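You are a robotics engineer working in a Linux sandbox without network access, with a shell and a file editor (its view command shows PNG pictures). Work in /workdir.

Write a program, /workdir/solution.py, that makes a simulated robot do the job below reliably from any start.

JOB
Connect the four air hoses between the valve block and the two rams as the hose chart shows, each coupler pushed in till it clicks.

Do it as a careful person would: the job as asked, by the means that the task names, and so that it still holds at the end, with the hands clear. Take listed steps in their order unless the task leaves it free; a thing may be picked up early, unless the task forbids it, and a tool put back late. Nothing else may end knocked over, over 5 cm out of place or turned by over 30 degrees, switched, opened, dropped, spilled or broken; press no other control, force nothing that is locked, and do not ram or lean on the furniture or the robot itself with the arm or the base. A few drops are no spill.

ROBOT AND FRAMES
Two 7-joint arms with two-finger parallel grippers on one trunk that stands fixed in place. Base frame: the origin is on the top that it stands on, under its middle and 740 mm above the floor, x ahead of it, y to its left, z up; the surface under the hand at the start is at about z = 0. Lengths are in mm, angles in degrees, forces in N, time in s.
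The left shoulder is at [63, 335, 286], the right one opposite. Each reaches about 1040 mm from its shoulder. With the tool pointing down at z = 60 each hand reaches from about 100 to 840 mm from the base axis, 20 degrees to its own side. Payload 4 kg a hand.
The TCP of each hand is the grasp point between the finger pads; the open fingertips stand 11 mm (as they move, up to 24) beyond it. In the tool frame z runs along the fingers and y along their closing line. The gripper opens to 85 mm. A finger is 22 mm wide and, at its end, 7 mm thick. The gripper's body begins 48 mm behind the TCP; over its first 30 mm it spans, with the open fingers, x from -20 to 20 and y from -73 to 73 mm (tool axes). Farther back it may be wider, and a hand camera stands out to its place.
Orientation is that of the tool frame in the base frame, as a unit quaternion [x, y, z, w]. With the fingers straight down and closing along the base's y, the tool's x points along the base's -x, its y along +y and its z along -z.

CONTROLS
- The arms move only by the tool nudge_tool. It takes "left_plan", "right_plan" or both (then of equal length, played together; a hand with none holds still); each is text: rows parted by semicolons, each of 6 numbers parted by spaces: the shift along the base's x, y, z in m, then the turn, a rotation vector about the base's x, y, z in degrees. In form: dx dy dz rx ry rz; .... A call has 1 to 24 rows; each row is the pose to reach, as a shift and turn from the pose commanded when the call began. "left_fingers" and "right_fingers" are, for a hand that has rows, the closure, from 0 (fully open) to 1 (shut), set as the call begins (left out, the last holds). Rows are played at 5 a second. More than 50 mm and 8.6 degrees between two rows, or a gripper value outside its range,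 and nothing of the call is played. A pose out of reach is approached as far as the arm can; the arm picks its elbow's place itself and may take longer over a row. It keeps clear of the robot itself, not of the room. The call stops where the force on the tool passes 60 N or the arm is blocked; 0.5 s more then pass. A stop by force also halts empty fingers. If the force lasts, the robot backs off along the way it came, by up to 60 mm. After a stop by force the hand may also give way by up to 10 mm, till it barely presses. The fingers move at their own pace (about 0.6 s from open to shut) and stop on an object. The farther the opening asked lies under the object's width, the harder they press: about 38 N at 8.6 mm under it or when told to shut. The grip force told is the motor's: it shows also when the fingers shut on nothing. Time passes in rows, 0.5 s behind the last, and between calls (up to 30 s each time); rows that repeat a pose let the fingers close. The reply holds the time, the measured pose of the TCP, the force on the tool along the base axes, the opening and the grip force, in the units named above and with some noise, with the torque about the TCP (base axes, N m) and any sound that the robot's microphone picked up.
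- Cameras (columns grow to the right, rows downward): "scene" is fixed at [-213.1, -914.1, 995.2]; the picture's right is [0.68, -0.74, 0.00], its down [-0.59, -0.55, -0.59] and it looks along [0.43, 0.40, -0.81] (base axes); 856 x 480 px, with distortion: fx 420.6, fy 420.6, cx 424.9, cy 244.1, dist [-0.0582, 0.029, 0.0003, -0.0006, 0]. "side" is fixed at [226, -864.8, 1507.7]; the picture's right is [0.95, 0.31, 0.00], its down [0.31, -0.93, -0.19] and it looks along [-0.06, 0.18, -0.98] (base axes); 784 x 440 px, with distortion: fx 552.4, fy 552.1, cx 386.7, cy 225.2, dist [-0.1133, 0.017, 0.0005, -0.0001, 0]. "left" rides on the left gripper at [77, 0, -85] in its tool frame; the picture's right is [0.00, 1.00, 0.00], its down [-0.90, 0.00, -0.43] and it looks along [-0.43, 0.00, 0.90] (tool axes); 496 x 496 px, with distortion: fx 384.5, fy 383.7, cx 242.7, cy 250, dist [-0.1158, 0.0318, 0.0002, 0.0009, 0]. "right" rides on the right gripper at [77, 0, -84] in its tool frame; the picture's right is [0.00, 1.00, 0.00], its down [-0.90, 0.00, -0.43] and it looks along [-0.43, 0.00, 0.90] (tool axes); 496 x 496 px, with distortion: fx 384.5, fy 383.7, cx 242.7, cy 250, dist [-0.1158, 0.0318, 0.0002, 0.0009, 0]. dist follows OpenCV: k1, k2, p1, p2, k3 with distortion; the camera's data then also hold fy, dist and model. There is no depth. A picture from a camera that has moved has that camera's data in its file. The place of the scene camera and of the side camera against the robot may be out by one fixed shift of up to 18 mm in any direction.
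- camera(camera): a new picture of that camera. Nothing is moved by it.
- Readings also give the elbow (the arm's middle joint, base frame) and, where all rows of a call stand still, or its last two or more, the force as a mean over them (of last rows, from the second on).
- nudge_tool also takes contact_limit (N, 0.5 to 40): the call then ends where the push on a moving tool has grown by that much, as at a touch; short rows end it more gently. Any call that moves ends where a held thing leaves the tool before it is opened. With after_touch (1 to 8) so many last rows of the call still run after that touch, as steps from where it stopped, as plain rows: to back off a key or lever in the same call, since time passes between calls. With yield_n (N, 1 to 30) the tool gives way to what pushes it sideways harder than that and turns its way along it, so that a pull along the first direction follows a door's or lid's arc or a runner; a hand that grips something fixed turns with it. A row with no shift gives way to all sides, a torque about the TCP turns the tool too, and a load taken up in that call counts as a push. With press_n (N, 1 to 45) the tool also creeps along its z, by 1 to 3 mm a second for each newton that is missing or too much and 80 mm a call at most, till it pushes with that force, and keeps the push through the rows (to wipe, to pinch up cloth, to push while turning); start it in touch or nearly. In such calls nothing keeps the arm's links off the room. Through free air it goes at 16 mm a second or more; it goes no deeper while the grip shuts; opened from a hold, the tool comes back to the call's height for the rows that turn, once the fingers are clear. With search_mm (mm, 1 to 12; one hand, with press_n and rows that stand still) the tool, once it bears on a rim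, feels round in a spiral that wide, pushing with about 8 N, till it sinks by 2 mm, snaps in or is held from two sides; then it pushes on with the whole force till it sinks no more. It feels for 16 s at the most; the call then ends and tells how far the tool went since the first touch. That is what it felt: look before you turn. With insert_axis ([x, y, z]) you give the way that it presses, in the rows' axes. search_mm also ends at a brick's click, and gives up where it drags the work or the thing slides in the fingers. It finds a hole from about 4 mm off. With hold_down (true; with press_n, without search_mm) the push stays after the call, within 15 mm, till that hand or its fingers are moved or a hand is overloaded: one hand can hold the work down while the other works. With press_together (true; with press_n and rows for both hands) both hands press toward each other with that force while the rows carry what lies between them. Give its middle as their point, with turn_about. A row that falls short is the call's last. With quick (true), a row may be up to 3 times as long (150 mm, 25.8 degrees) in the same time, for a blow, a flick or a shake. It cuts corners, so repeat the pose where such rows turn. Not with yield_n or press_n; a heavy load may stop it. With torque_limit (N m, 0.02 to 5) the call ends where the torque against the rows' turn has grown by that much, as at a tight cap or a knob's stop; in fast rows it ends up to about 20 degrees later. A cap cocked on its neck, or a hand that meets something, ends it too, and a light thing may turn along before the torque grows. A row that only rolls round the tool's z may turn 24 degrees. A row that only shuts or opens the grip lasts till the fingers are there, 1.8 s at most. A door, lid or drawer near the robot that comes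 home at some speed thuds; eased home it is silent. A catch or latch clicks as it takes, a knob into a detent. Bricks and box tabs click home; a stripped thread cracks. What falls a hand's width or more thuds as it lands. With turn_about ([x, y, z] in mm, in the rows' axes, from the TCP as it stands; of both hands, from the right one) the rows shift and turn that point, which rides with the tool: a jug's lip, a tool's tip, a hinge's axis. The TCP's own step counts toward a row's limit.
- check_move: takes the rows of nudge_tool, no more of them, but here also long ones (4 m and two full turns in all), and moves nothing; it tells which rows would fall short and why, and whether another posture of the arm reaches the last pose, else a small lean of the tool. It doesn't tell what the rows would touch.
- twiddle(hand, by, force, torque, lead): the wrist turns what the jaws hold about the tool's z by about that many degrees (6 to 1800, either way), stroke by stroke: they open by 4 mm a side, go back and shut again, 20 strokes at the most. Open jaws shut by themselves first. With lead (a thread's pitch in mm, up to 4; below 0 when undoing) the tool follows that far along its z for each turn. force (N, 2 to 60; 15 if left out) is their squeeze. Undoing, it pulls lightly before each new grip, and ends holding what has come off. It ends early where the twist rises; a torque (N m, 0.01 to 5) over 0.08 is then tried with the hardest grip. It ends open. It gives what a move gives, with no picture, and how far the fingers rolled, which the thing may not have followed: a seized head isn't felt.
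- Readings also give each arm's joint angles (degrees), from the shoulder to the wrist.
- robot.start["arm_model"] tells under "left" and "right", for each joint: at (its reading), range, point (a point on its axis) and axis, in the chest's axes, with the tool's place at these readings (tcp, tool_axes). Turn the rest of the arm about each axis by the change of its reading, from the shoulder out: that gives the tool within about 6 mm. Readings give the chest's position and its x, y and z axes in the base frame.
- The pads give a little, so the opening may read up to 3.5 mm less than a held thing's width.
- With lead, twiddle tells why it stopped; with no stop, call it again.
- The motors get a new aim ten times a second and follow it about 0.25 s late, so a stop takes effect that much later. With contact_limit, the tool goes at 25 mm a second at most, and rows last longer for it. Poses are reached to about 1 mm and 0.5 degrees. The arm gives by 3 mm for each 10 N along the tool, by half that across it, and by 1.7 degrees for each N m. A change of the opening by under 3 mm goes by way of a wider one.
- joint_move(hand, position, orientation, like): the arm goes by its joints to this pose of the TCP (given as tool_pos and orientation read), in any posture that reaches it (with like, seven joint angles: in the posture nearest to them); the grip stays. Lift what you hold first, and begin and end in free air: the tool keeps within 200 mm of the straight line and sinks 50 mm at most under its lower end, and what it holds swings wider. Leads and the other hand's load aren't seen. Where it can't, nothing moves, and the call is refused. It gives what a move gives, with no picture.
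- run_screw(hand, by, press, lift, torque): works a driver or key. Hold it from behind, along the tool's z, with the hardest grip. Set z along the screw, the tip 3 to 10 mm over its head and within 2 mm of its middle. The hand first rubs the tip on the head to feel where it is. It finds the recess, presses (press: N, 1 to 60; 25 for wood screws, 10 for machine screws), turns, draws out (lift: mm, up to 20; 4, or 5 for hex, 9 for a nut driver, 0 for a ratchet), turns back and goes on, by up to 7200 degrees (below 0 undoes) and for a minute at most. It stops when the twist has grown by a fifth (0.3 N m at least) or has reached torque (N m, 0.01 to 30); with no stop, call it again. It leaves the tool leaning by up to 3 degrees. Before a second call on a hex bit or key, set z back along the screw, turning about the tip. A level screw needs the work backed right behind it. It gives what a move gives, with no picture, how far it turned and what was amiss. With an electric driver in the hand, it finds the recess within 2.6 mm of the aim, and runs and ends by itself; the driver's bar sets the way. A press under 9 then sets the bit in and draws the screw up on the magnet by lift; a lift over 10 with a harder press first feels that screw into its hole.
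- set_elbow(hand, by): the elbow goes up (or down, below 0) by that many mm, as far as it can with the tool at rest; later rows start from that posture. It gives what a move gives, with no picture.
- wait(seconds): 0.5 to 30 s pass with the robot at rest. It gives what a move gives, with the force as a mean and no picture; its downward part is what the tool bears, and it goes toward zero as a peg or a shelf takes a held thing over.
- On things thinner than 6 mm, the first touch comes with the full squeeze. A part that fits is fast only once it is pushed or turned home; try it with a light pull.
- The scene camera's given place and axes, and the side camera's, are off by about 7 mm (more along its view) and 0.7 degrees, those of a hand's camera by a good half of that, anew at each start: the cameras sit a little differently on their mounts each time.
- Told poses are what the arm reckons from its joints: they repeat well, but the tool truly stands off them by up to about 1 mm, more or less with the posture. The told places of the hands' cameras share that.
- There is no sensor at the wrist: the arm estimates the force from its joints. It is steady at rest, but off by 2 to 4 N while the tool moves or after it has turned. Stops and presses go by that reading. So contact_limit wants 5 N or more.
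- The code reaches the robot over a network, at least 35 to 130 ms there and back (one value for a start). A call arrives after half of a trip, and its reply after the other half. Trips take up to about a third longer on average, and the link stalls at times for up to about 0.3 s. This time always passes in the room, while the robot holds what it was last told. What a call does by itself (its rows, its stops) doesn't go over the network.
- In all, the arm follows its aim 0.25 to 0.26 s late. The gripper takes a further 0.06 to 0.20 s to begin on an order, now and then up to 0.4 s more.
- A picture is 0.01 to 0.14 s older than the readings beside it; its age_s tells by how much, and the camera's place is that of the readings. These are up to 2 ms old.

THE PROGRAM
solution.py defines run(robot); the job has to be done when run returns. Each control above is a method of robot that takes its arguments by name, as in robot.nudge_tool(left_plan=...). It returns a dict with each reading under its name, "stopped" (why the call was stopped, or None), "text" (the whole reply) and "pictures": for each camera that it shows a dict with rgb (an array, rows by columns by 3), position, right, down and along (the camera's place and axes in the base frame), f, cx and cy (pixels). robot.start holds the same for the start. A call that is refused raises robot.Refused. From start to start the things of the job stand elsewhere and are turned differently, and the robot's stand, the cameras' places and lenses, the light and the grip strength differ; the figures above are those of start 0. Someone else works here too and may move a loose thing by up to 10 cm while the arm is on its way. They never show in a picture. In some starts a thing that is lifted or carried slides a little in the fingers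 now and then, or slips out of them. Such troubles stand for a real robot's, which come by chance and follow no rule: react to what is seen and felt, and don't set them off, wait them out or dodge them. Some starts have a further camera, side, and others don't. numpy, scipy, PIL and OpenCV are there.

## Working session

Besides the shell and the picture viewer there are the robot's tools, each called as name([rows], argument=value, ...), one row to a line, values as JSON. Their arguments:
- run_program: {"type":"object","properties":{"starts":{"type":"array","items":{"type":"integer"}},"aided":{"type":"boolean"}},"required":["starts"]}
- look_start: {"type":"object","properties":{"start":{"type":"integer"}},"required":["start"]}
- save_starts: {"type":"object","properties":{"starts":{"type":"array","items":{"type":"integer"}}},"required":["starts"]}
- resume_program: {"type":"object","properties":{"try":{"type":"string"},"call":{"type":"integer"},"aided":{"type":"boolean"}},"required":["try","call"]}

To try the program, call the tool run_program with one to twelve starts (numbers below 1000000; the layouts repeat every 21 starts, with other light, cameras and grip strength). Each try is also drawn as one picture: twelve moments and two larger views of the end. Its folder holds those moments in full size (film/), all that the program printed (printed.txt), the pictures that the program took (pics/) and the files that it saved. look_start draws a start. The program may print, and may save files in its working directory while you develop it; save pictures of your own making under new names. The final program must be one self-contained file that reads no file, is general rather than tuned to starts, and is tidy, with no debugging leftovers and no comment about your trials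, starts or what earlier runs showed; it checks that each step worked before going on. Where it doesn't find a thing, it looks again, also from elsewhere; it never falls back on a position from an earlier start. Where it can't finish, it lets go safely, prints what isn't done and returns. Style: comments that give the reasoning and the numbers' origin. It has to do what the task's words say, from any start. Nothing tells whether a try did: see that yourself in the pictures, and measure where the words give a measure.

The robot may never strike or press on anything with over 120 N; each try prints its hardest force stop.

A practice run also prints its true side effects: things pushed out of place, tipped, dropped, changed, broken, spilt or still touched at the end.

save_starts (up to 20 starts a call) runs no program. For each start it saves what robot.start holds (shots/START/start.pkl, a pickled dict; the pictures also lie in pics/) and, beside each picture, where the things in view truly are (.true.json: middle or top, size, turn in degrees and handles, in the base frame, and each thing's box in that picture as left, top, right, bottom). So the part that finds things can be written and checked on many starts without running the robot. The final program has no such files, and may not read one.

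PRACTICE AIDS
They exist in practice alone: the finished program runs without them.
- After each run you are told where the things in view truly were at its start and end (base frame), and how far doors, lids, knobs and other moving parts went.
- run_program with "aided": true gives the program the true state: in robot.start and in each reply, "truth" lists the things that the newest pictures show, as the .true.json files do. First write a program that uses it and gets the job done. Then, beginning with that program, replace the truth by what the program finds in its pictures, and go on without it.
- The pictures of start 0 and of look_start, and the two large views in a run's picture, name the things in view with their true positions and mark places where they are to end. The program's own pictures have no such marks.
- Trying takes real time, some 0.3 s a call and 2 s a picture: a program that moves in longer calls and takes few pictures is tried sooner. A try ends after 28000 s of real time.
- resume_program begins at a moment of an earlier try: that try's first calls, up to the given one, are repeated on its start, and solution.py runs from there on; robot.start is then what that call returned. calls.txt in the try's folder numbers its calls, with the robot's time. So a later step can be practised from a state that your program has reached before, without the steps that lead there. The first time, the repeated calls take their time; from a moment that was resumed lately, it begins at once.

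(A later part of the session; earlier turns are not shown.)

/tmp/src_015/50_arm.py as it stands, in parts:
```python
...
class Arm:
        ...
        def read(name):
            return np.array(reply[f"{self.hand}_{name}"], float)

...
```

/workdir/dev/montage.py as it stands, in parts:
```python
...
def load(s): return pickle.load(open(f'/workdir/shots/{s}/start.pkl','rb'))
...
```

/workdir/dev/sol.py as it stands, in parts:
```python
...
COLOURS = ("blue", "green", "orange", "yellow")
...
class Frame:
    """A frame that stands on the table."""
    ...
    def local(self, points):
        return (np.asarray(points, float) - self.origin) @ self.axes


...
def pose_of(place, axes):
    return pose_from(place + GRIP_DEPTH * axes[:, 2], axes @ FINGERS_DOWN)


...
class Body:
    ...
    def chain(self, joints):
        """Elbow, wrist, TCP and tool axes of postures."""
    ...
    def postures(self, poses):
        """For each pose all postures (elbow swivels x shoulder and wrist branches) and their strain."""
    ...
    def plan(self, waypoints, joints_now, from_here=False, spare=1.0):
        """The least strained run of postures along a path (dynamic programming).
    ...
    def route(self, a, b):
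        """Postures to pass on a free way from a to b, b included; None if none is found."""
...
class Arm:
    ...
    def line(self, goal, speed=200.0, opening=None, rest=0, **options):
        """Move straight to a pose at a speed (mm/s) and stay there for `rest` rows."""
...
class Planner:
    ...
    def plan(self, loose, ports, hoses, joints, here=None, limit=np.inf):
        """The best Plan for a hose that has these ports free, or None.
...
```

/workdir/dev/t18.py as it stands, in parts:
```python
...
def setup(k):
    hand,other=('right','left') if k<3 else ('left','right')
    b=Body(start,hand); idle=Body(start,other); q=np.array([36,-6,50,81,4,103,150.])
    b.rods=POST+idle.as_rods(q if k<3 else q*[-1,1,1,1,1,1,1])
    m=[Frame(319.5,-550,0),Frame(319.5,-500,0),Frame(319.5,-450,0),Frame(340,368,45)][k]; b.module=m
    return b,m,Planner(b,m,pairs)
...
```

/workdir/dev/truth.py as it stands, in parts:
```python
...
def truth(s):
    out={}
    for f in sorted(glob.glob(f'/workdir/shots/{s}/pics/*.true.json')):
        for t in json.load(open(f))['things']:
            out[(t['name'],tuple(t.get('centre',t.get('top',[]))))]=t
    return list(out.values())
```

```bash
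cd /workdir; grep -v '^  #' runs/015_start16/log.txt | cut -c1-200 | tail -n +121; grep -n '#10[5-9]\|#11[0-9]\|#12[0-9]\|#13[0-9]\|#14[0-2]' runs/015_start16/log.txt | cut -c1-260
```

```text
orange hose: shifted for a better grip
   orange 0 [-122.3 -299.5    8. ] 46 cost 19.7 (2.4, 3, 0, array([-0.,  0.]))
measured [ 195.1 -849.5   11.7   46.7   -2.1    0. ] guess [ 198.2 -848.     8.    46.3    0.     0. ]
taken 0 3 0 [ 0.  0.  0. -0. -0.  0.] way yaws [46. 46. 46. 46. 19.  0.  0.  0.  0.] top 110.0
held [ 0.  0.  0. -0. -0.  0.] -> [-1.3  0.1 -0.3 -0.1 -1.5  0. ] 0.06006449325131165
pull 4.712685456939253 7.808090226920259 heard: snap
orange hose: connected to valve 2
  seat 1 0.04 2.4
  seat 2 0.05 1.3
  seat 0 0.04 2.0
  seat 4 0.06 1.8
  seat 3 0.04 0.3
  seat 6 0.27 25.4
  seat 5 0.07 1.4
  seat 7 0.08 -1.0
  seat 6 0.28 28.1
  seat 6 0.3 28.9
   orange 0 [-10.6 -94.8   8. ] -77 cost 1.1 None
   orange 54 [-27.3 -25.7   8. ] -67 cost 53.2 None
   orange 0 [-10.4 -97.5   8. ] -78 cost 6.2 None
   orange 53 [-26.6 -26.6   8. ] -66 cost 53.2 None
   orange 0 [  -7.9 -100.     8. ] -83 cost 22.9 None
   orange 59 [-26.9 -26.5   8. ] -66 cost 53.5 None
  seat 1 0.04 2.6
  seat 2 0.05 1.6
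  seat 0 0.05 2.2
  seat 4 0.05 2.0
  seat 3 0.05 0.6
  seat 5 0.08 1.0
  seat 7 0.09 -1.2
   orange 0 [-11.2 -95.    8. ] -76 cost 1.0 None
   orange 55 [-27.3 -25.6   8. ] -67 cost 53.2 None
   orange 0 [-11.2 -95.    8. ] -76 cost 3.4 None
   orange 53 [-26.6 -26.8   8. ] -67 cost 53.2 None
   orange 0 [-10.7 -98.2   8. ] -80 cost 6.3 None
   orange 58 [-26.7 -26.7   8. ] -66 cost 53.5 None
  seat 1 0.04 2.6
  seat 2 0.05 1.5
  seat 0 0.04 2.0
  seat 4 0.05 2.0
  seat 3 0.04 0.5
  seat 5 0.08 1.1
  seat 7 0.09 -0.9
Not done: orange hose to nozzle ram A.
136:  #105 camera right 1.6s
137:  #106 joint r t=256 real=2.9/587 p=[ 209.5 -897.1  110.6] F=[ 0.3 -1.3 -0.5] w=85.1 q=[  82  -54  136   72 -143  -68  -27] dq=6  stops so far: 1, the hardest at 70 N
138:  #107 camera right 1.9s
141:  #108 nudge r t=261 real=5.3/598 p=[ 210.2 -896.   110.3] F=[ 0.1 -0.8 -1.3] w=27.4 q=[  82  -54  136   72 -143  -68  -28] dq=0  stops so far: 1, the hardest at 70 N
142:  #109 nudge r t=262 real=1.1/599 p=[ 210.3 -896.9   45.4] F=[ 1.1 -0.6 -1.3] w=27.8 q=[  83  -59  139   75 -140  -60  -30] dq=0  stops so far: 1, the hardest at 70 N
143:  #110 nudge r t=263 real=1.6/601 p=[ 210.1 -895.7   24.2] F=[-1.   0.2  1.8] w=27.4 q=[  83  -61  139   76 -138  -58  -31] dq=0  stops so far: 1, the hardest at 70 N
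144:  #111 nudge r t=265 real=3.7/604 p=[ 210.  -895.7   25. ] F=[-1.4  0.4  0.9] w=15.5 q=[  83  -61  139   76 -138  -59  -31] dq=0  stops so far: 1, the hardest at 70 N
145:  #112 nudge r t=266 real=4.7/609 p=[ 209.4 -896.5  110.6] F=[ 0.4  1.  -0.8] w=15.5 q=[  82  -54  135   72 -142  -68  -28] dq=0  stops so far: 1, the hardest at 70 N
146:  #113 joint r t=268 real=6.7/616 p=[ 188.  -823.3  321.7] F=[-0.5 -0.2  1.3] w=15.5 q=[  73  -36  122   69 -150  -90  -26] dq=3  stops so far: 1, the hardest at 70 N
147:  #114 joint r t=270 real=6.8/623 p=[ 175.2 -774.5  463.5] F=[ 0.1 -0.2 -0.5] w=15.5 q=[  74  -30  116   51 -151 -112  -16] dq=7  stops so far: 1, the hardest at 70 N
148:  #115 joint r t=278 real=18.6/641 p=[ 173.2 -767.7  463.5] F=[ 0.7  4.2 -0.8] w=15.9 q=[  72  -29  117   53 -153 -111  114] dq=5  stops so far: 1, the hardest at 70 N
149:  #116 joint r t=279 real=4.8/646 p=[ 113.2 -759.4  440.6] F=[ 1.   4.1 -1.2] w=15.9 q=[  58  -26  114   63 -156 -105  120] dq=4  stops so far: 1, the hardest at 70 N
150:  #117 joint r t=282 real=7.8/654 p=[ 201.2 -632.9  280.8] F=[ 0.1  4.3 -1. ] w=15.5 q=[  47  -29   86  107 -150  -77   86] dq=3  stops so far: 1, the hardest at 70 N
151:  #118 joint r t=285 real=8.4/662 p=[ 252.  -583.   153.4] F=[ 0.4  3.5 -1.2] w=15.5 q=[  75  -26  115  124 -149  -49   35] dq=6  stops so far: 1, the hardest at 70 N
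152:  #119 joint r t=287 real=3.9/666 p=[ 266.8 -570.8  117.2] F=[-1.3  2.6  0.6] w=15.5 q=[  85  -29  123  127 -143  -42   13] dq=5  stops so far: 1, the hardest at 70 N
153:  #120 camera right 1.2s
155:  #121 nudge r t=289 real=3.7/672 p=[ 276.4 -570.6   57.1] F=[-0.7  3.8  0.5] w=15.5 q=[  95  -36  135  130 -130  -32    2] dq=0  stops so far: 1, the hardest at 70 N
156:  #122 nudge r t=291 real=5.7/677 p=[ 300.1 -571.4   57.1] F=[-15.   -2.4   1.1] w=15.5 q=[  99  -38  135  127 -131  -35   -1] dq=0  heard: snap | stops so far: 1, the hardest at 70 N
157:  #123 nudge r t=292 real=3.4/681 p=[ 298.  -571.7   56.6] F=[ 7.7 -2.5 -7.8] w=15.5 q=[  98  -37  136  128 -131  -33    0] dq=0  stops so far: 1, the hardest at 70 N
159:  #124 nudge r t=293 real=1.7/683 p=[ 298.2 -571.5   57. ] F=[-6.1 -4.7 -3.8] w=15.5 q=[  99  -37  136  127 -131  -34    0] dq=0  stops so far: 1, the hardest at 70 N
160:  #125 nudge r t=294 real=2.7/685 p=[ 298.6 -570.4   57.9] F=[ 0.1 -1.  -1.5] w=27.8 q=[  98  -37  135  128 -131  -33    0] dq=0  stops so far: 1, the hardest at 70 N
161:  #126 nudge r t=295 real=1.3/687 p=[ 297.6 -570.6  126.9] F=[ 1.  -0.9 -1.6] w=27.8 q=[  88  -30  122  124 -144  -44   11] dq=0  stops so far: 1, the hardest at 70 N
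163:  #127 nudge r t=297 real=1.1/688 p=[ 297.7 -570.4  127. ] F=[ 1.  -0.9 -1.2] w=85.1 q=[  88  -30  122  124 -144  -45   11] dq=0  stops so far: 1, the hardest at 70 N
164:  #128 joint r t=301 real=4.1/692 p=[ 107.9 -878.6  350. ] F=[-0.3 -0.8 -2.5] w=85.1 q=[  73  -42  122   52 -141 -101   66] dq=9  stops so far: 1, the hardest at 70 N
165:  #129 camera right 1.1s
166:  #130 joint r t=305 real=3.6/698 p=[ 180.1 -548.1  416.8] F=[ 1.3 -1.1 -2.5] w=85.1 q=[  45  -19   68   92 -156 -109   25] dq=4  stops so far: 1, the hardest at 70 N
167:  #131 camera right 1.2s
168:  #132 joint r t=310 real=6.1/707 p=[ 169.8 -189.6  346.9] F=[ 0.8 -0.8 -2.9] w=85.1 q=[ 139  -28   59  109 -168  -98  -50] dq=5  stops so far: 1, the hardest at 70 N
169:  #133 camera right 1.7s
171:  #134 joint r t=316 real=5.2/717 p=[ 418.6 -112.7  573.6] F=[-0.5 -0.1 -0.1] w=85.1 q=[ 119  -27   56   74 -157  -82  -36] dq=2  stops so far: 1, the hardest at 70 N
172:  #135 joint r t=319 real=2.4/720 p=[ 537.6 -364.7  910.8] F=[-1.4 -0.1  3. ] w=85.1 q=[ 102  -26   51   38 -144  -67  -23] dq=4  stops so far: 1, the hardest at 70 N
173:  #136 joint_move REFUSED it found no way there; nothing moved {'hand': 'right', 'position': [475.3812010040068, -920.3905208251209, 893.6018556202005], 'like': [82.9362449816198, -39.200923433591726, 98.96872677544854, 49.11246162839161, -63.0770449423640
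174:  #137 joint_move REFUSED it found no way there; nothing moved {'hand': 'right', 'position': [509.59744826420797, -896.7651138725969, 862.2777652371217], 'like': [82.94290783971574, -36.47276845138058, 99.40484916989283, 55.52464192098247, -62.487768692419
175:  #138 joint_move REFUSED it found no way there; nothing moved {'hand': 'right', 'position': [469.70367138718063, -933.5591189344444, 858.0148016748051], 'like': [79.54011235777244, -37.17943960871927, 99.70125104710323, 55.19585473578072, -66.354576840632
177:  #139 nudge r t=320 real=0.7/721 p=[ 537.7 -364.5  910.6] F=[-1.4  0.   3.4] w=85.1 q=[ 102  -26   51   39 -144  -67  -23] dq=0  stops so far: 1, the hardest at 70 N
178:  #140 joint r t=322 real=2.4/723 p=[ 423.2 -148.5  582.1] F=[ 0.  -0.9  1. ] w=85.1 q=[ 113  -32   51   76 -156  -81  -52] dq=2  stops so far: 1, the hardest at 70 N
179:  #141 joint r t=324 real=2.3/726 p=[ 178.9 -218.5  346.4] F=[ 0.2 -1.6 -0.4] w=85.1 q=[ 123  -35   51  112 -169  -95  -78] dq=6  stops so far: 1, the hardest at 70 N
180:  #142 camera right 1.2s
```

View /workdir/runs/015_start16/film.png

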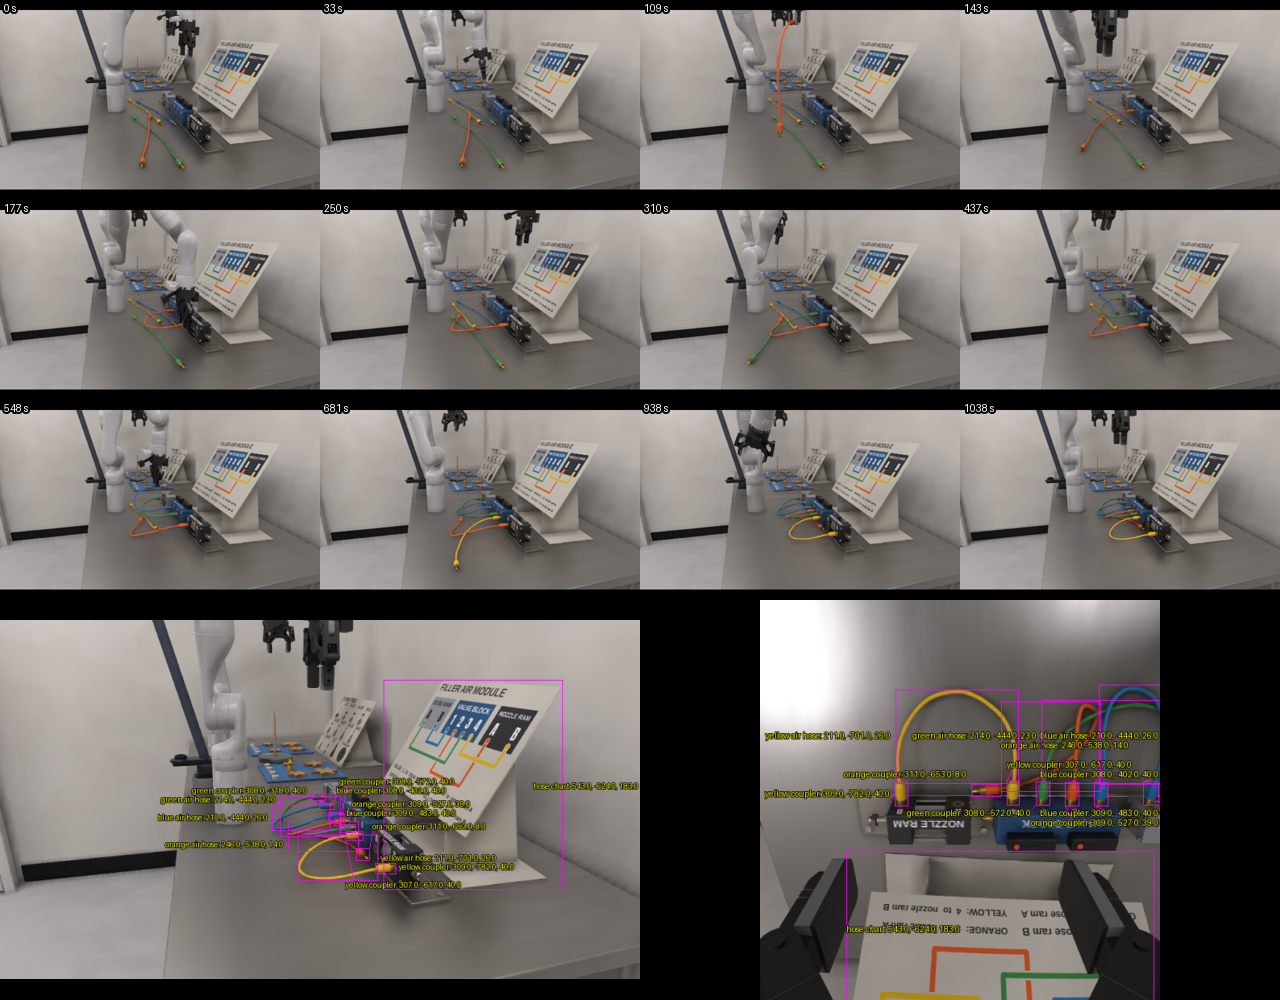

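```bash
cd /workdir; ls shots | tr '\n' ' '; python3 - <<'E'
import pickle,glob,json,numpy as np,sys
sys.path.insert(0,'dev')
s=pickle.load(open('shots/7/start.pkl','rb'))
print(s['arm_model']['right']['range'])
f=sorted(glob.glob('shots/7/pics/*.true.json'))[0]
print(f); print(open(f).read()[:1500])
E
cat dev/truth.py; for d in runs/015_*; do echo $d $(grep -c REFUSED $d/log.txt) $(grep -c 'cannot be looked' $d/log.txt); done
```

```text
0 1 10 11 12 13 14 15 16 17 18 19 2 20 21 22 23 24 25 3 4 5 6 7 8 9 [[-175.0, 175.0], [-126.0, 126.0], [-175.0, 175.0], [2.0, 145.0], [-175.0, 175.0], [-117.0, 117.0], [-175.0, 175.0]]
shots/7/pics/000_left.true.json
{"time_s": 0.0, "things": [{"name": "blue air hose", "centre": [233.0, -395.0, 4.0], "corners": [[280.0, -548.0, 8.0], [280.0, -548.0, 8.0], [174.0, -246.0, 8.0], [174.0, -246.0, 8.0]], "top_z": 8.0}, {"name": "blue coupler", "centre": [166.0, -224.0, 8.0], "size": [16.0, 16.0, 47.0], "yaw": 20.0, "tilt": 90, "foot_top_z": [-1.0, 17.0]}, {"name": "blue coupler", "centre": [288.0, -570.0, 8.0], "size": [16.0, 16.0, 47.0], "yaw": -161.0, "tilt": 90, "foot_top_z": [-1.0, 17.0]}, {"name": "orange air hose", "centre": [120.0, -736.0, 4.0], "corners": [[130.0, -906.0, 8.0], [130.0, -906.0, 8.0], [97.0, -568.0, 8.0], [97.0, -568.0, 8.0]], "top_z": 8.0}, {"name": "orange coupler", "centre": [95.0, -544.0, 8.0], "size": [16.0, 16.0, 47.0], "yaw": 7.0, "tilt": 90, "foot_top_z": [-1.0, 17.0]}, {"name": "orange coupler", "centre": [133.0, -929.0, 8.0], "size": [16.0, 16.0, 47.0], "yaw": -175.0, "tilt": 90, "foot_top_z": [-1.0, 17.0]}, {"name": "green air hose", "centre": [255.0, -757.0, 4.0], "corners": [[301.0, -942.0, 8.0], [301.0, -942.0, 8.0], [196.0, -577.0, 8.0], [196.0, -577.0, 8.0]], "top_z": 8.0}, {"name": "green coupler", "centre":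 [190.0, -554.0, 8.0], "size": [16.0, 16.0, 47.0], "yaw": 17.0, "tilt": 90, "foot_top_z": [-1.0, 17.0]}, {"name": "green coupler", "centre": [307.0, -964.0, 8.0], "size": [16.0, 16.0, 47.0], "yaw": -165.0, "tilt": 90, "foot_top_z": [-1.0, 17.0]}, {"name": "yellow air hose", "centre": [279.0, -267.0, 5.0], "corners": [[237.0, -432.0, 9.0], [311.0, -100
import json,glob
def truth(s):
    out={}
    for f in sorted(glob.glob(f'/workdir/shots/{s}/pics/*.true.json')):
        for t in json.load(open(f))['things']:
            out[(t['name'],tuple(t.get('centre',t.get('top',[]))))]=t
    return list(out.values())
runs/015_start11 8 2
runs/015_start13 0 0
runs/015_start14 0 0
runs/015_start16 4 1
runs/015_start17 0 0
runs/015_start2 0 0
runs/015_start3 0 0
runs/015_start4 0 0
runs/015_start8 0 0
runs/015_start9 0 0
```

```bash
cd /workdir; time python3 dev/t18.py > /tmp/t18_before.txt; cat /tmp/t18_before.txt | grep -v '^    '
```

```text
column [-260.  220.  286.]
  blue {(1, 1): 25.0, (1, -1): 5.0, (2, 1): 25.0, (2, -1): 6.7} 5
  green {(0, 1): 25.0, (0, -1): 10.0, (4, 1): 25.0, (4, -1): 8.1} 10
  orange {(3, 1): 25.0, (3, -1): 3.8, (6, 1): 8.8, (6, -1): 5.7} 16
  yellow {(5, 1): 23.2, (5, -1): 3.9, (7, 1): 4.0, (7, -1): 5.9} 25
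column [-260.  170.  286.]
  blue {(1, 1): 22.0, (1, -1): 11.3, (2, 1): 25.0, (2, -1): 8.2} 5
  green {(0, 1): 25.0, (0, -1): 21.1, (4, 1): 25.0, (4, -1): 8.3} 11
  orange {(3, 1): 25.0, (3, -1): 3.8, (6, 1): 16.8, (6, -1): 5.9} 18
  yellow {(5, 1): 25.0, (5, -1): 3.8, (7, 1): 6.4, (7, -1): 5.6} 26
column [-260.  120.  286.]
  blue {(1, 1): 22.2, (1, -1): 21.4, (2, 1): 25.0, (2, -1): 10.2} 4
  green {(0, 1): 25.0, (0, -1): 25.0, (4, 1): 25.0, (4, -1): 8.9} 7
  orange {(3, 1): 25.0, (3, -1): 4.0, (6, 1): 23.2, (6, -1): 6.5} 13
  yellow {(5, 1): 25.0, (5, -1): 3.8, (7, 1): 9.6, (7, -1): 5.7} 23
column [-225.  171.  286.]
  blue {(1, 1): 23.5, (1, -1): 11.6, (2, 1): 25.0, (2, -1): 15.1} 4
  green {(0, 1): 21.8, (0, -1): 21.0, (4, 1): 25.0, (4, -1): 16.3} 17
  orange {(3, 1): 25.0, (3, -1): 3.6, (6, 1): 16.7, (6, -1): 6.3} 23
  yellow {(5, 1): 25.0, (5, -1): 3.6, (7, 1): 6.5, (7, -1): 5.5} 30
real	2m36.967s
user	2m25.508s
sys	0m4.999s
```

```bash
cd /workdir; cat > dev/t20.py <<'E'
import sys; sys.path.insert(0,'/workdir/dev')
import numpy as np, pickle, cv2
from truth import truth
from sol import *
ts=truth(7); print(sorted({t['name'] for t in ts}))
for t in ts:
    if 'module' in t['name'] or 'block' in t['name'] or 'chart' in t['name']: print(t)
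print(pickle.load(open('/workdir/dev/frames.pkl','rb')))
E
python3 dev/t20.py | cut -c1-1500
```

```text
['blue air hose', 'blue coupler', 'green air hose', 'green coupler', 'orange air hose', 'orange coupler', 'pastry board', 'star cookie', 'sugar topper', 'yellow air hose', 'yellow coupler']
{0: (np.float64(314.809261996331), np.float64(-534.9604415459112), 357.9200000000001), 1: (np.float64(325.5), np.float64(-493.0), -0.6000000000000001), 2: (np.float64(312.5), np.float64(-499.0), 0.4800000000000006), 3: (np.float64(320.0), np.float64(-443.0), -0.9200000000000002), 4: (np.float64(313.109261996331), np.float64(-549.4604415459112), 358.52000000000004), 5: (np.float64(316.409261996331), np.float64(-498.9604415459112), 360.28), 6: (np.float64(313.7), np.float64(358.8698729810778), 134.68), 7: (np.float64(332.7), np.float64(-549.2), -0.8800000000000001), 8: (np.float64(314.109261996331), np.float64(-499.2395584540888), -1.2000000000000002), 9: (np.float64(319.3), np.float64(-497.2), -0.6000000000000001), 10: (np.float64(313.109261996331), np.float64(-495.9604415459112), 359.40000000000003), 11: (np.float64(327.2), np.float64(-512.2), 0.0), 12: (np.float64(339.74508497187475), np.float64(378.56107373853763), 133.8), 13: (np.float64(336.04508497187476), np.float64(374.56107373853763), 134.2), 14: (np.float64(279.0), np.float64(-549.5), -0.8800000000000001), 15: (np.float64(339.5), np.float64(354.1698729810778), 134.4), 16: (np.float64(330.0), np.float64(-544.5), -1.5999999999999996), 17: (np.float64(317.109261996331), np.float64(-506.9604415459112), 359.72), 18: (np.float64(322.2), np.float64(-495.7), -0.8800000000000001), 19: (np.float64(321.609261996331), np.float64(-508.2395584540888), -0.6000000000000001), 20: (np.float64(334.2), np.float64(-502.0), -3.00000000000
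```

```bash
cd /workdir; cat > dev/t20.py <<'E'
import sys; sys.path.insert(0,'/workdir/dev')
import numpy as np, pickle, cv2
from truth import truth
from sol import *
fr=pickle.load(open('/workdir/dev/frames.pkl','rb'))
col={'blue':(200,100,0),'green':(0,160,0),'orange':(0,110,255),'yellow':(0,200,220)}
tiles=[]
for s in range(21):
    x,y,yaw=fr[s]
    m=Frame(340,368,135) if yaw>100 and yaw<200 else Frame(269.5 if x<290 else 319.5,round(y/50)*50,0)
    im=np.full((200,480,3),255,np.uint8)
    P=lambda p:(int(240-p[1]*0.4),int(20-p[0]*0.4))
    cv2.line(im,P((0,-250)),P((0,250)),(0,0,0),3); cv2.line(im,P((-195,-250)),P((-195,250)),(200,200,200),1); cv2.line(im,P((-360,-600)),P((-360,600)),(120,120,120),1)
    c=m.local([63,335*np.sign(m.origin[1]),0]); cv2.circle(im,P(c),20,(120,120,120),2)
    for c in COLOURS:
        e=[m.local(t['centre']) for t in truth(s) if t['name']==c+' coupler']
        for p in e: cv2.circle(im,P(p),5,col[c],-1)
        if len(e)==2: cv2.line(im,P(e[0]),P(e[1]),col[c],2)
    cv2.putText(im,str(s),(5,20),0,0.6,(0,0,0),2); cv2.rectangle(im,(0,0),(479,199),(0,0,0),1)
    tiles.append(im)
cv2.imwrite('/workdir/view/layouts.png',np.vstack([np.hstack(tiles[i:i+3]) for i in range(0,21,3)]))
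E
python3 dev/t20.py
```

```text
(no output)
```

View /workdir/view/layouts.png

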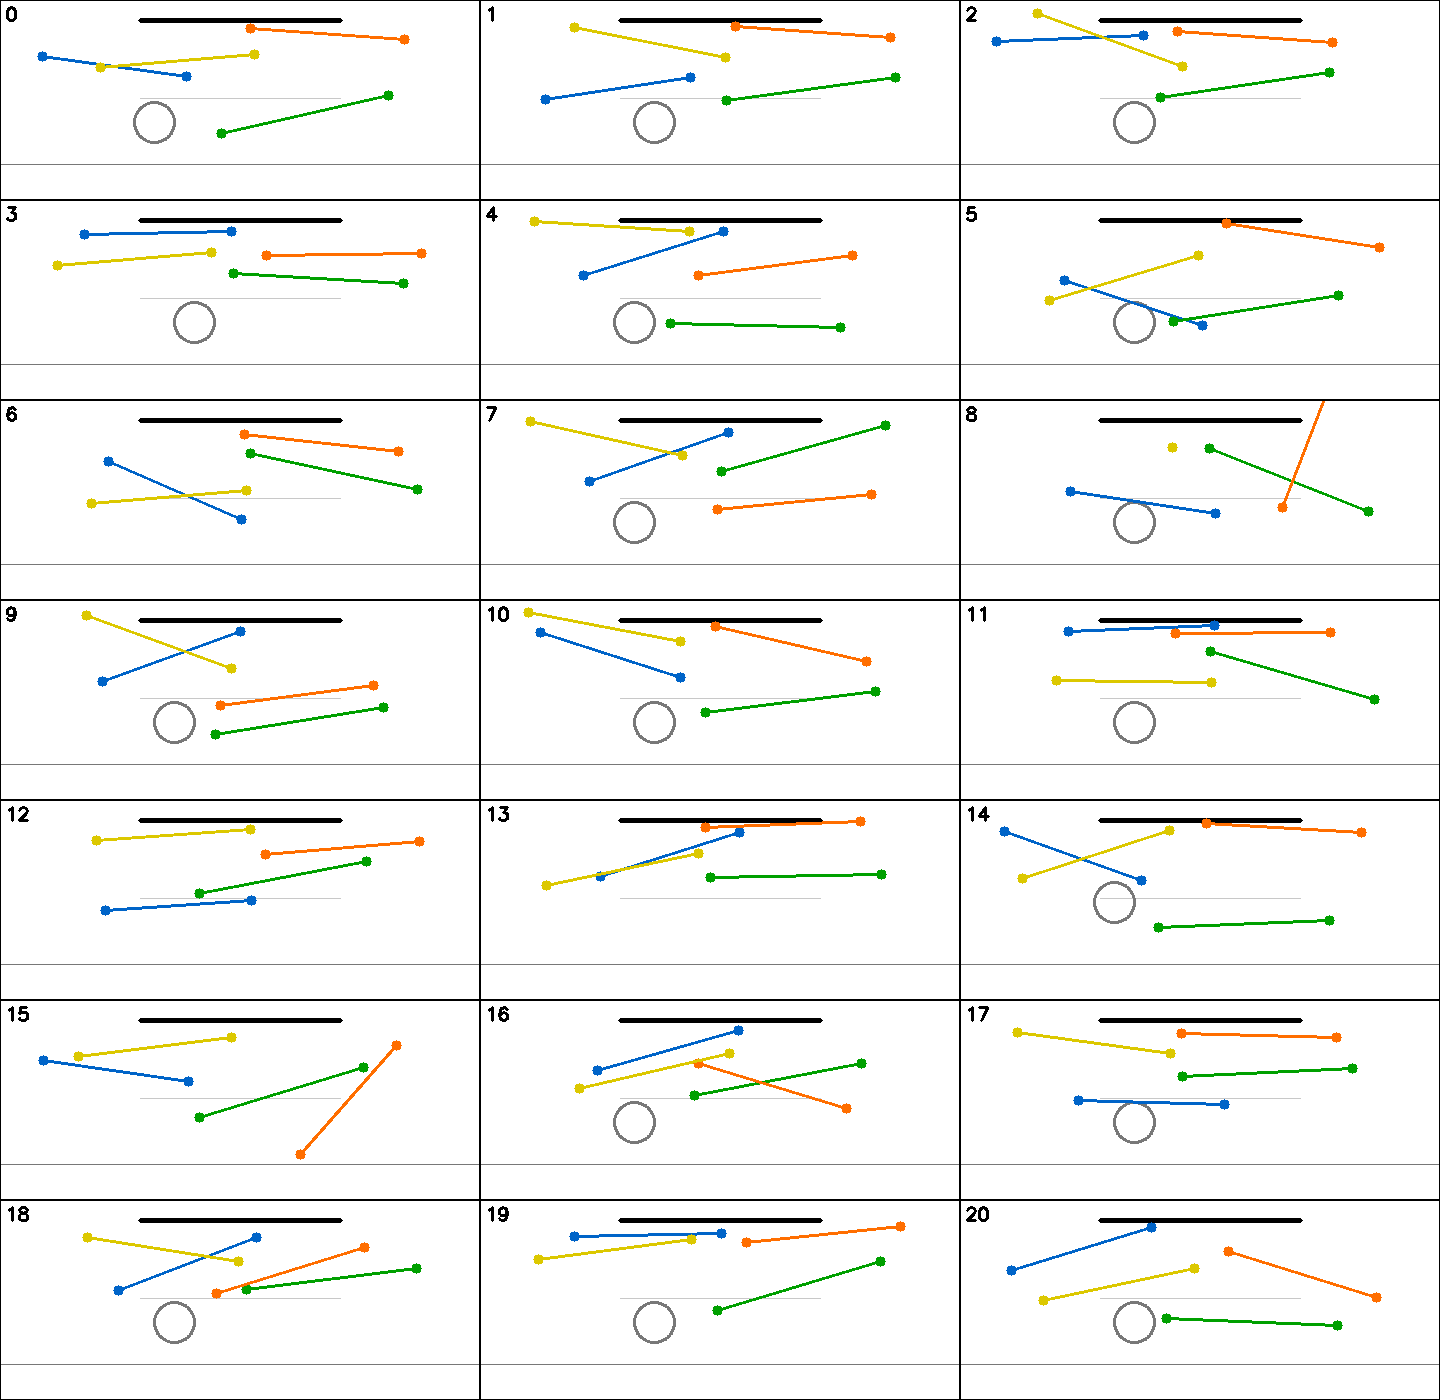

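View /workdir/runs/015_start13/film.png

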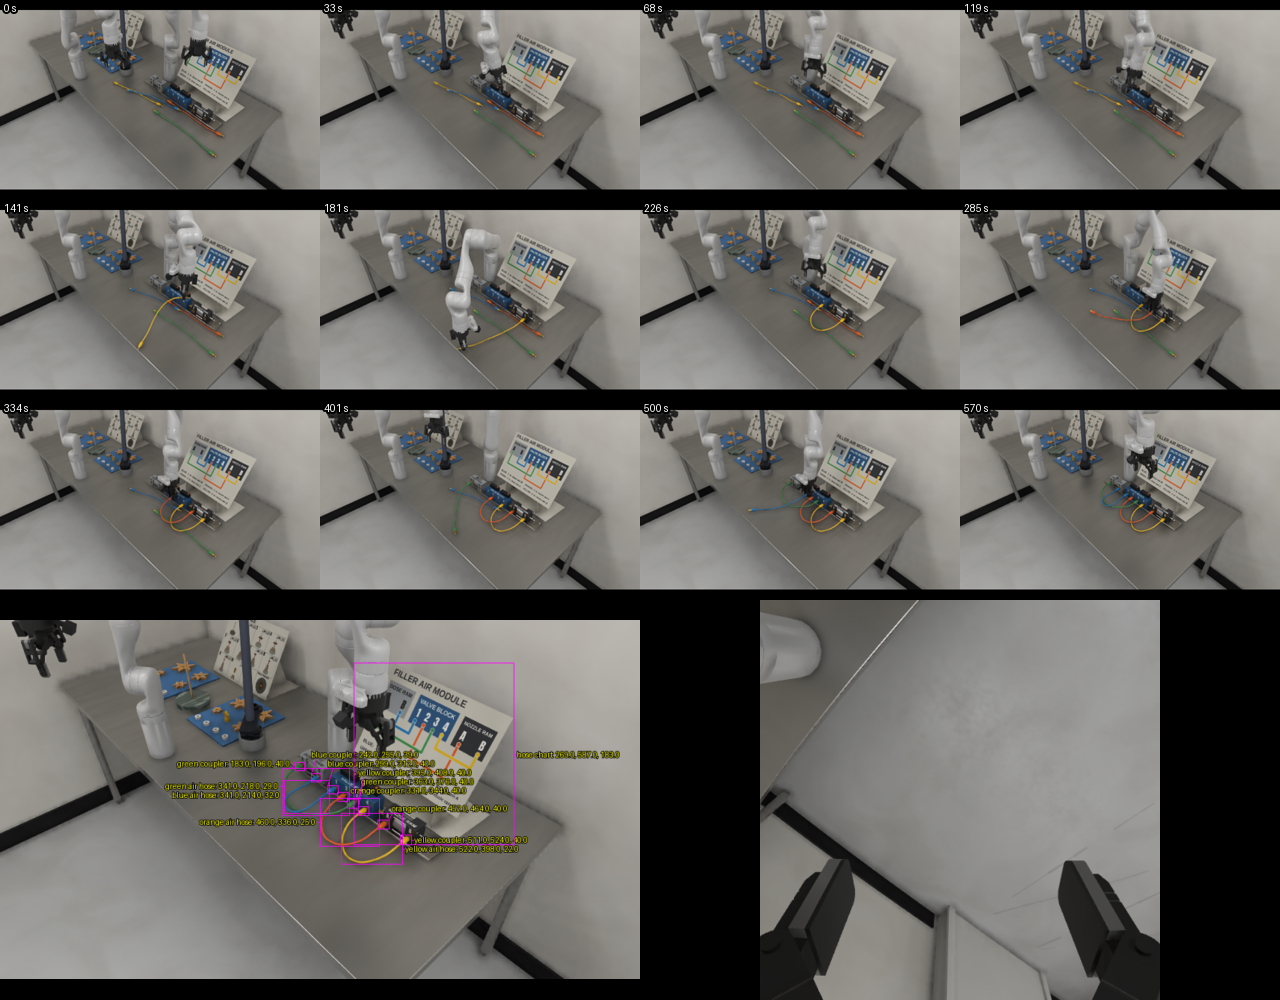

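```bash
cd /workdir; grep -v '^  #' runs/015_start13/log.txt | cut -c1-170 | grep -v '^measured\|^held\|^pull' | head -60; grep -v '^  #' runs/015_start14/log.txt | cut -c1-170 | grep -v '^measured\|^held\|^pull' | head -90
```

```text
module 0.7416405529328671 (array([338.3, 366.8,   0. ]), 134.79999999999998)
[339.3 368.2   0. ] 134.99732818561986 [-0.3  1.3 -0.4  0.1  0.2  0.1] [(0, 4, 0.2), (0, 5, 0.2), (0, 6, 0.6), (0, 7, 0.3), (1, 2, 0.2), (1, 3, 0.2), (1, 4, 0.1), (1, 5, 
   orange 0 [-19.   22.5  40. ] 0 cost 45.4 (1.6, 3, 0, array([0., 0.]))
   orange 0 [  -5.6 -342.     8. ] -79 cost 45.4 None
orange hose: it cannot be reached
   orange 0 [  -5.5 -342.3    8. ] -78 cost 45.4 (9.4, 6, 0, array([-14.1,  -4.9]))
   yellow 0 [-160.3  427.     8. ] 97 cost 47.6 (7.2, 7, 0, array([-0.,  0.]))
   yellow 0 [-85.1  60.6   8. ] -72 cost 47.6 (5.1, 7, 0, array([-0.,  0.]))
   green 0 [-142.1   14.4    8. ] 91 cost 48.3 None
   green 0 [-136.7 -394.     8. ] -89 cost 48.3 None
taken 0 7 0 [ 0.  0.  0. -0. -0.  0.] way yaws [-72. -76. -76. -76. -76. -55. -55. -55. -55. -55.   0.   0.   0.   0.] top 427.0
yellow hose: connected to nozzle ram B
   yellow 0 [-372.3 -133.7    8. ] 163 cost 5.1 (2.1, 5, 0, array([-0.,  0.]))
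taken 0 5 0 [ 0.  0.  0. -0. -0.  0.] way yaws [162. 156. 156. 156.  63.   0.   0.   0.   0.] top 110.0
yellow hose: connected to valve 4
   orange 0 [-19.   22.5  40. ] 0 cost 45.3 (1.6, 3, 0, array([0., 0.]))
   orange 0 [  -5.7 -344.3    8. ] -82 cost 45.3 None
   blue 0 [-117.1  289.8    8. ] 106 cost 46.3 None
orange hose: it cannot be reached
   orange 0 [  -6.7 -342.7    8. ] -82 cost 45.4 (6.4, 6, 0, array([5., 0.]))
   blue 0 [-117.8  289.8    8. ] 107 cost 46.4 None
   green 0 [-142.4   14.5    8. ] 91 cost 48.3 None
   green 0 [-136.7 -394.2    8. ] -89 cost 48.3 None
taken 0 6 0 [-0.  -0.  -0.2  0.   5.   0. ] way yaws [-82. -81. -81. -81. -81. -55. -55. -55. -55. -55.   0.   0.   0.   0.] top 427.0
orange hose: connected to nozzle ram A
   orange 0 [-246.5  109.9    8. ] 105 cost 4.0 (1.8, 3, 0, array([-0.,  0.]))
taken 0 3 0 [ 0.  0.  0. -0. -0.  0.] way yaws [105. 105. 105. 105.  42.   0.   0.   0.   0.] top 110.0
orange hose: connected to valve 2
   blue 0 [-117.5  289.8    8. ] 107 cost 46.4 (10.5, 2, 9, array([-0.,  0.]))
   green 0 [-136.8 -394.2    8. ] -89 cost 48.3 None
   green 0 [-142.3   15.8    8. ] 91 cost 48.3 (8.0, 0, -33, array([-0.,  0.]))
taken 8 0 -33 [ 0.  0.  0. -0. -0.  0.] way yaws [90. 91. 91. 91. 91. 55. 55. 55. 55. 55.  0.  0.  0.  0.] top 466.0
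green hose: connected to dose ram A
   green 0 [-328.1  -12.2    8. ] -125 cost 4.4 (2.0, 4, 0, array([-0.,  0.]))
taken 0 4 0 [ 0.  0.  0. -0. -0.  0.] way yaws [-125. -123. -123. -123.  -49.    0.    0.    0.    0.] top 110.0
green hose: connected to valve 3
   blue 0 [-117.4  289.5    8. ] 107 cost 46.3 (10.5, 2, 9, array([-0.,  0.]))
taken 0 2 9 [ 0.  0.  0. -0. -0.  0.] way yaws [107. 107. 107. 107. 107. -55. -55. -55. -55. -55.   0.   0.   0.   0.] top 407.0
blue hose: connected to valve 1
   blue 0 [-327.7  206.8    8. ] 145 cost 1.9 (4.2, 1, 17, array([-0.,  0.]))
taken 0 1 17 [ 0.  0.  0. -0. -0.  0.] way yaws [145. 146. 146. 146.  58.   0.   0.   0.   0.] top 106.94133291741247
blue hose: connected to dose ram B
  seat 1 0.04 -0.4
  seat 2 0.04 -0.0
  seat 0 0.05 -0.4
  seat 4 0.05 -0.2
  seat 3 0.04 -0.4
  seat 6 0.04 0.3
  seat 5 0.07 -0.8
  seat 7 0.08 -1.2
All four hoses are connected.
module 0.7522167324003232 (array([ 274.3, -551. ,    0. ]), -0.9200000000000002)
[ 269.6 -550.3    0. ] 0.005743556156555278 [ 0.   0.2 -7.2 -0.1  0.1 -0. ] [(0, 6, 0.8), (0, 7, 0.1), (2, 1, 0.4), (2, 2, 0.2), (2, 3, 0.1), (2, 4, 0.2), (2, 5, 0.2), (3
   orange 0 [ -31.2 -395.7    8. ] -94 cost 45.3 (23.4, 6, 0, array([5., 0.]))
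   orange 0 [-11.9 -26.    8. ] 91 cost 45.3 None
   blue 0 [-144.8  155.5    8. ] -120 cost 45.8 None
   blue 0 [-30.1 479.3   8. ] 81 cost 45.8 None
   yellow 0 [-143.9  436.9    8. ] 111 cost 46.8 None
   yellow 0 [-29.2  81.1   8. ] -70 cost 46.8 None
   green 0 [-250.7 -314.6    8. ] -88 cost 51.2 None
   green 0 [-267.8   93.8    8. ] 93 cost 51.2 None
   orange 45 [ -24.5 -330.6    8. ] -98 cost 67.1 None
   blue 43 [-111.6  211.4    8. ] -123 cost 67.5 None
   orange 65 [ -10.1 -105.3    8. ] 93 cost 67.9 None
   orange 84 [ -17.4 -291.9    8. ] -101 cost 68.7 None
taken 0 6 0 [-0.  -0.  -0.2  0.   5.   0. ] way yaws [-94. -93. -93. -93. -93.  55.  55.  55.  55.  55.   0.   0.   0.   0.] top 407.0
orange hose: connected to nozzle ram A
   orange 0 [-315. -336.    8.] -129 cost 4.9 (8.0, 3, 0, array([-0.,  0.]))
taken 0 3 0 [ 0.   0.  -0.1 -0.  -0.   0. ] way yaws [-129. -129. -129. -129.  139.   35.    0.    0.    0.    0.] top 285.9314762178342
orange hose: connected to valve 2
   blue 0 [-145.   154.9    8. ] -119 cost 45.8 (28.0, None, 0, array([40.1,  3.8]))
   blue 0 [-30.2 479.5   8. ] 81 cost 45.8 None
   yellow 0 [-143.5  437.6    8. ] 108 cost 46.8 None
   yellow 0 [-28.9  80.1   8. ] -70 cost 46.8 None
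   green 0 [-252.5 -314.4    8. ] -89 cost 51.3 None
   green 0 [-268.6   93.3    8. ] 93 cost 51.3 None
   blue 43 [-111.5  211.7    8. ] -123 cost 67.6 None
   yellow 40 [-44.2 131.    8. ] -75 cost 68.4 None
   yellow 50 [-121.4  372.3    8. ] 112 cost 68.8 None
   yellow 60 [-49.  150.8   8. ] -78 cost 69.2 None
   yellow 76 [-111.4  348.2    8. ] 113 cost 69.9 None
   yellow 103 [-58.2 193.6   8. ] -76 cost 71.0 None
   yellow 111 [-96.7 316.7   8. ] 116 cost 71.3 None
   green 42 [-264.5   30.6    8. ] 99 cost 73.0 None
   green 52 [-251.3 -249.9    8. ] -96 cost 73.4 None
taken 0 None 0 [ 0.   0.  -8.7  3.2 40.1  3.8] way yaws [-119. -119. -119. -119. -106.  -93.  -93.  -93.  -93.] top 82.01052136331464
blue hose: shifted for a better grip
   blue 0 [-44.6 278.1   8. ] 76 cost 46.4 (24.7, None, 0, array([20.1, -4.7]))
   blue 0 [-89.8 -65.2   8. ] -99 cost 46.4 None
   yellow 0 [-141.7  435.2    8. ] 105 cost 46.6 None
   yellow 0 [-28.6  77.9   8. ] -71 cost 46.6 None
   green 0 [-252.7 -314.5    8. ] -90 cost 51.3 None
   green 0 [-268.5   93.7    8. ] 93 cost 51.3 None
   yellow 45 [-120.4  374.3    8. ] 113 cost 68.4 None
   yellow 90 [-102.1  333.6    8. ] 116 cost 70.2 None
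   blue 116 [-67.1  70.3   8. ] -96 cost 71.1 None
taken 0 None 0 [-0.  -0.  -4.7 -1.7 20.1 -4.7] way yaws [76. 75. 75. 75. 83. 91. 91. 91. 91.] top 95.48006216154145
blue hose: shifted for a better grip
   blue 0 [-90.7 134.6   8. ] -94 cost 46.0 (25.4, None, 0, array([30.,  0.]))
   blue 0 [-90.3 480.8   8. ] 93 cost 46.0 None
   yellow 0 [-43.5 100.    8. ] -70 cost 47.4 None
   yellow 0 [-172.2  452.6    8. ] 108 cost 47.4 None
   green 0 [-252.1 -314.7    8. ] -91 cost 51.3 None
   green 0 [-268.6   93.2    8. ] 92 cost 51.3 None
   yellow 48 [-149.3  389.2    8. ] 105 cost 69.3 None
   blue 102 [-73.9 250.9   8. ] -98 cost 70.1 None
   yellow 86 [-139.8  352.4    8. ] 104 cost 70.9 None
taken 0 None 0 [ 0.  -0.  -4.6  0.  30.   0. ] way yaws [-94. -93. -93. -93. -92. -91. -91. -91. -91.] top 89.56811936551924
blue hose: shifted for a better grip
   blue 0 [-94.9 -66.3   8. ] -95 cost 46.7 (32.6, 1, 17, array([5., 0.]))
   yellow 0 [-138.3  406.1    8. ] 107 cost 46.8 (21.5, None, 0, array([10. , -4.9]))
   yellow 0 [-15.1  55.9   8. ] -71 cost 46.8 None
   green 0 [-252.6 -314.3    8. ] -88 cost 51.3 None
   green 0 [-268.    94.2    8. ] 94 cost 51.3 None
taken 0 None 0 [-0.   0.  -2.9 -0.9 10.  -4.9] way yaws [107. 106. 106. 106.  97.  88.  88.  88.  88.] top 96.82307780435085
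yellow hose: shifted for a better grip
   blue 0 [-101.   -64.9    8. ] -101 cost 46.1 (33.3, 1, 17, array([5., 0.]))
   yellow 0 [-81.  481.8   8. ] 92 cost 46.3 (25.5, 5, 0, array([-0.,  0.]))
   yellow 0 [-24.4 111.5   8. ] -74 cost 46.3 None
   green 0 [-252.3 -314.7    8. ] -91 cost 51.3 None
   green 0 [-268.6   94.     8. ] 93 cost 51.3 None
   yellow 74 [-72.7 390.2   8. ] 100 cost 69.2 None
   blue 101 [-74.3  53.9   8. ] -99 cost 70.1 None
   yellow 97 [-68.3 367.8   8. ] 103 cost 70.1 None
   blue 137 [-71.1  90.4   8. ] -93 cost 71.6 None
   yellow 133 [-60.8 331.9   8. ] 98 cost 71.6 None
taken 0 5 0 [ 0.  0.  0. -0. -0.  0.] way yaws [92. 91. 91. 91. 91. 55. 55. 55. 55. 55.  0.  0.  0.  0.] top 427.0
yellow hose: connected to valve 4
   yellow 0 [-310.8 -275.9    8. ] -130 cost 3.8 (4.5, 7, 0, array([-0.,  0.]))
taken 0 7 0 [ 0.  0.  0. -0. -0.  0.] way yaws [-130. -124. -124. -124.  -50.    0.    0.    0.    0.] top 110.0
yellow hose: connected to nozzle ram B
   blue 0 [-77.5 278.9   8. ] 89 cost 46.7 (25.9, None, 0, array([30.,  0.]))
   green 0 [-249.3 -314.4    8. ] -88 cost 51.2 None
   green 0 [-267.5   93.6    8. ] 93 cost 51.2 None
   blue 117 [-70.7  70.3   8. ] -90 cost 71.4 None
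   blue 137 [-70.8  90.4   8. ] -90 cost 72.2 None
taken 0 None 0 [ 0.  -0.  -4.6  0.  30.   0. ] way yaws [89. 88. 88. 88. 90. 91. 91. 91. 91.] top 103.53603743631965
blue hose: shifted for a better grip
   blue 0 [-90.2 480.6   8. ] 93 cost 45.9 (30.2, 1, 25, array([-0.,  0.]))
   blue 0 [-37.  137.1   8. ] -75 cost 45.9 None
   green 0 [-249.8 -314.5    8. ] -90 cost 51.2 None
```

```bash
cd /workdir; grep -h 'heard' runs/01[345]_*/log.txt | grep '^  #' | sed 's/.*heard/heard/; s/| stops.*//' | sort | uniq -c; grep -n 'REFUSED' runs/015_start11/log.txt | cut -c1-150; cat > dev/t21.py <<'E'
"""Replay the postures at which pictures were taken, and see how the posture choice behaves."""
import sys,re,time; sys.path.insert(0,'/workdir/dev')
import numpy as np, sol
from sol import *
from t18 import setup
def looks(run):
    out=[];last=None
    for l in open(f'/workdir/runs/{run}/log.txt'):
        m=re.search(r'q=\[([^\]]*)\]',l)
        if m and l.startswith('  #') and ' r t=' in l: last=np.array(m.group(1).split(),float)
        if 'camera right' in l and last is not None: out.append(last)
    return out
if __name__=='__main__':
  for run,k in (('015_start16',0),('015_start11',1),('015_start2',1),('015_start9',2)):
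    b,m,P=setup(k); qs=looks(run); q=qs[0]; n=0; travel=0; flips=0; vias=0; top=0; none=0; neg=0
    for g in qs[1:]:
        pose=pose_of(*b.chain(g)[2:]); r=b.plan([pose],q)
        if r is None: continue
        goal=r.postures[0]; way=b.route(q,goal); n+=1
        if way is None: none+=1; way=[goal]
        pts=[q,*way]; travel+=np.abs(np.diff(pts,axis=0)).max(1).sum(); vias+=len(way)>1
        z=max(b.chain(np.linspace(a,c,8))[2][:,2].max() for a,c in zip(pts,pts[1:])); top+=z>700
        flips+=abs(goal[2])>100; neg+=goal[1]<-20; q=goal
    print(run,'n',n,'travel/move',round(travel/n),'|q3|>100',flips,'q2<-20',neg,'vias',vias,'none',none,'high',top,' logged: ',sum(abs(g[2])>100 for g in qs),sum(g[1]<-20 for g in qs))
E
sed -i 's/Frame(340,368,45)/Frame(340,368,135)/' dev/t18.py; time python3 dev/t21.py
```

```text
      2 heard: pop
      2 heard: pop 
    157 heard: snap
      7 heard: snap 
      2 heard: snap | stopped in row 1 (left hand): the force on the tool changed by as much as was asked; the commanded pose now lies on the row's line, as far along as the tool got
      3 heard: snap | stopped in row 1 (right hand): the force on the tool changed by as much as was asked; the commanded pose now lies on the row's line, as far along as the tool got
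      2 heard: snap | stopped in row 2 (right hand): it sank and bears again, or is held from two sides; the commanded pose is now the measured one
      1 heard: thud, thud
122:  #89 joint_move REFUSED it found no way there; nothing moved {'hand': 'right', 'position': [-106.74445915976574, -1154.8241918412443, 696.7039178
123:  #90 joint_move REFUSED it found no way there; nothing moved {'hand': 'right', 'position': [396.11293957715196, -1074.6613886817943, 594.11688288
124:  #91 joint_move REFUSED it found no way there; nothing moved {'hand': 'right', 'position': [417.4193480766555, -1083.357797700472, 598.2565148641
140:  #101 joint_move REFUSED it found no way there; nothing moved {'hand': 'right', 'position': [-106.71119352693006, -1155.452583773668, 696.2654505
141:  #102 joint_move REFUSED it found no way there; nothing moved {'hand': 'right', 'position': [397.2233982683326, -1075.3881074270018, 595.20353905
142:  #103 joint_move REFUSED it found no way there; nothing moved {'hand': 'right', 'position': [418.5952442580534, -1084.012010871941, 598.941949123
184:  #134 joint_move REFUSED it found no way there; nothing moved {'hand': 'right', 'position': [522.1567429418328, -948.9966810967622, 736.636688626
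185:  #135 joint_move REFUSED it found no way there; nothing moved {'hand': 'right', 'position': [521.8514823735645, -961.5215627910004, 840.961791625
015_start16 n 123 travel/move 73 |q3|>100 28 q2<-20 23 vias 8 none 0 high 0  logged:  35 43
015_start11 n 82 travel/move 99 |q3|>100 40 q2<-20 29 vias 7 none 0 high 0  logged:  21 37
015_start2 n 62 travel/move 86 |q3|>100 12 q2<-20 14 vias 11 none 0 high 1  logged:  15 12
015_start9 n 63 travel/move 76 |q3|>100 13 q2<-20 15 vias 6 none 1 high 1  logged:  13 15
real	0m9.501s
user	0m9.546s
sys	0m0.128s
```

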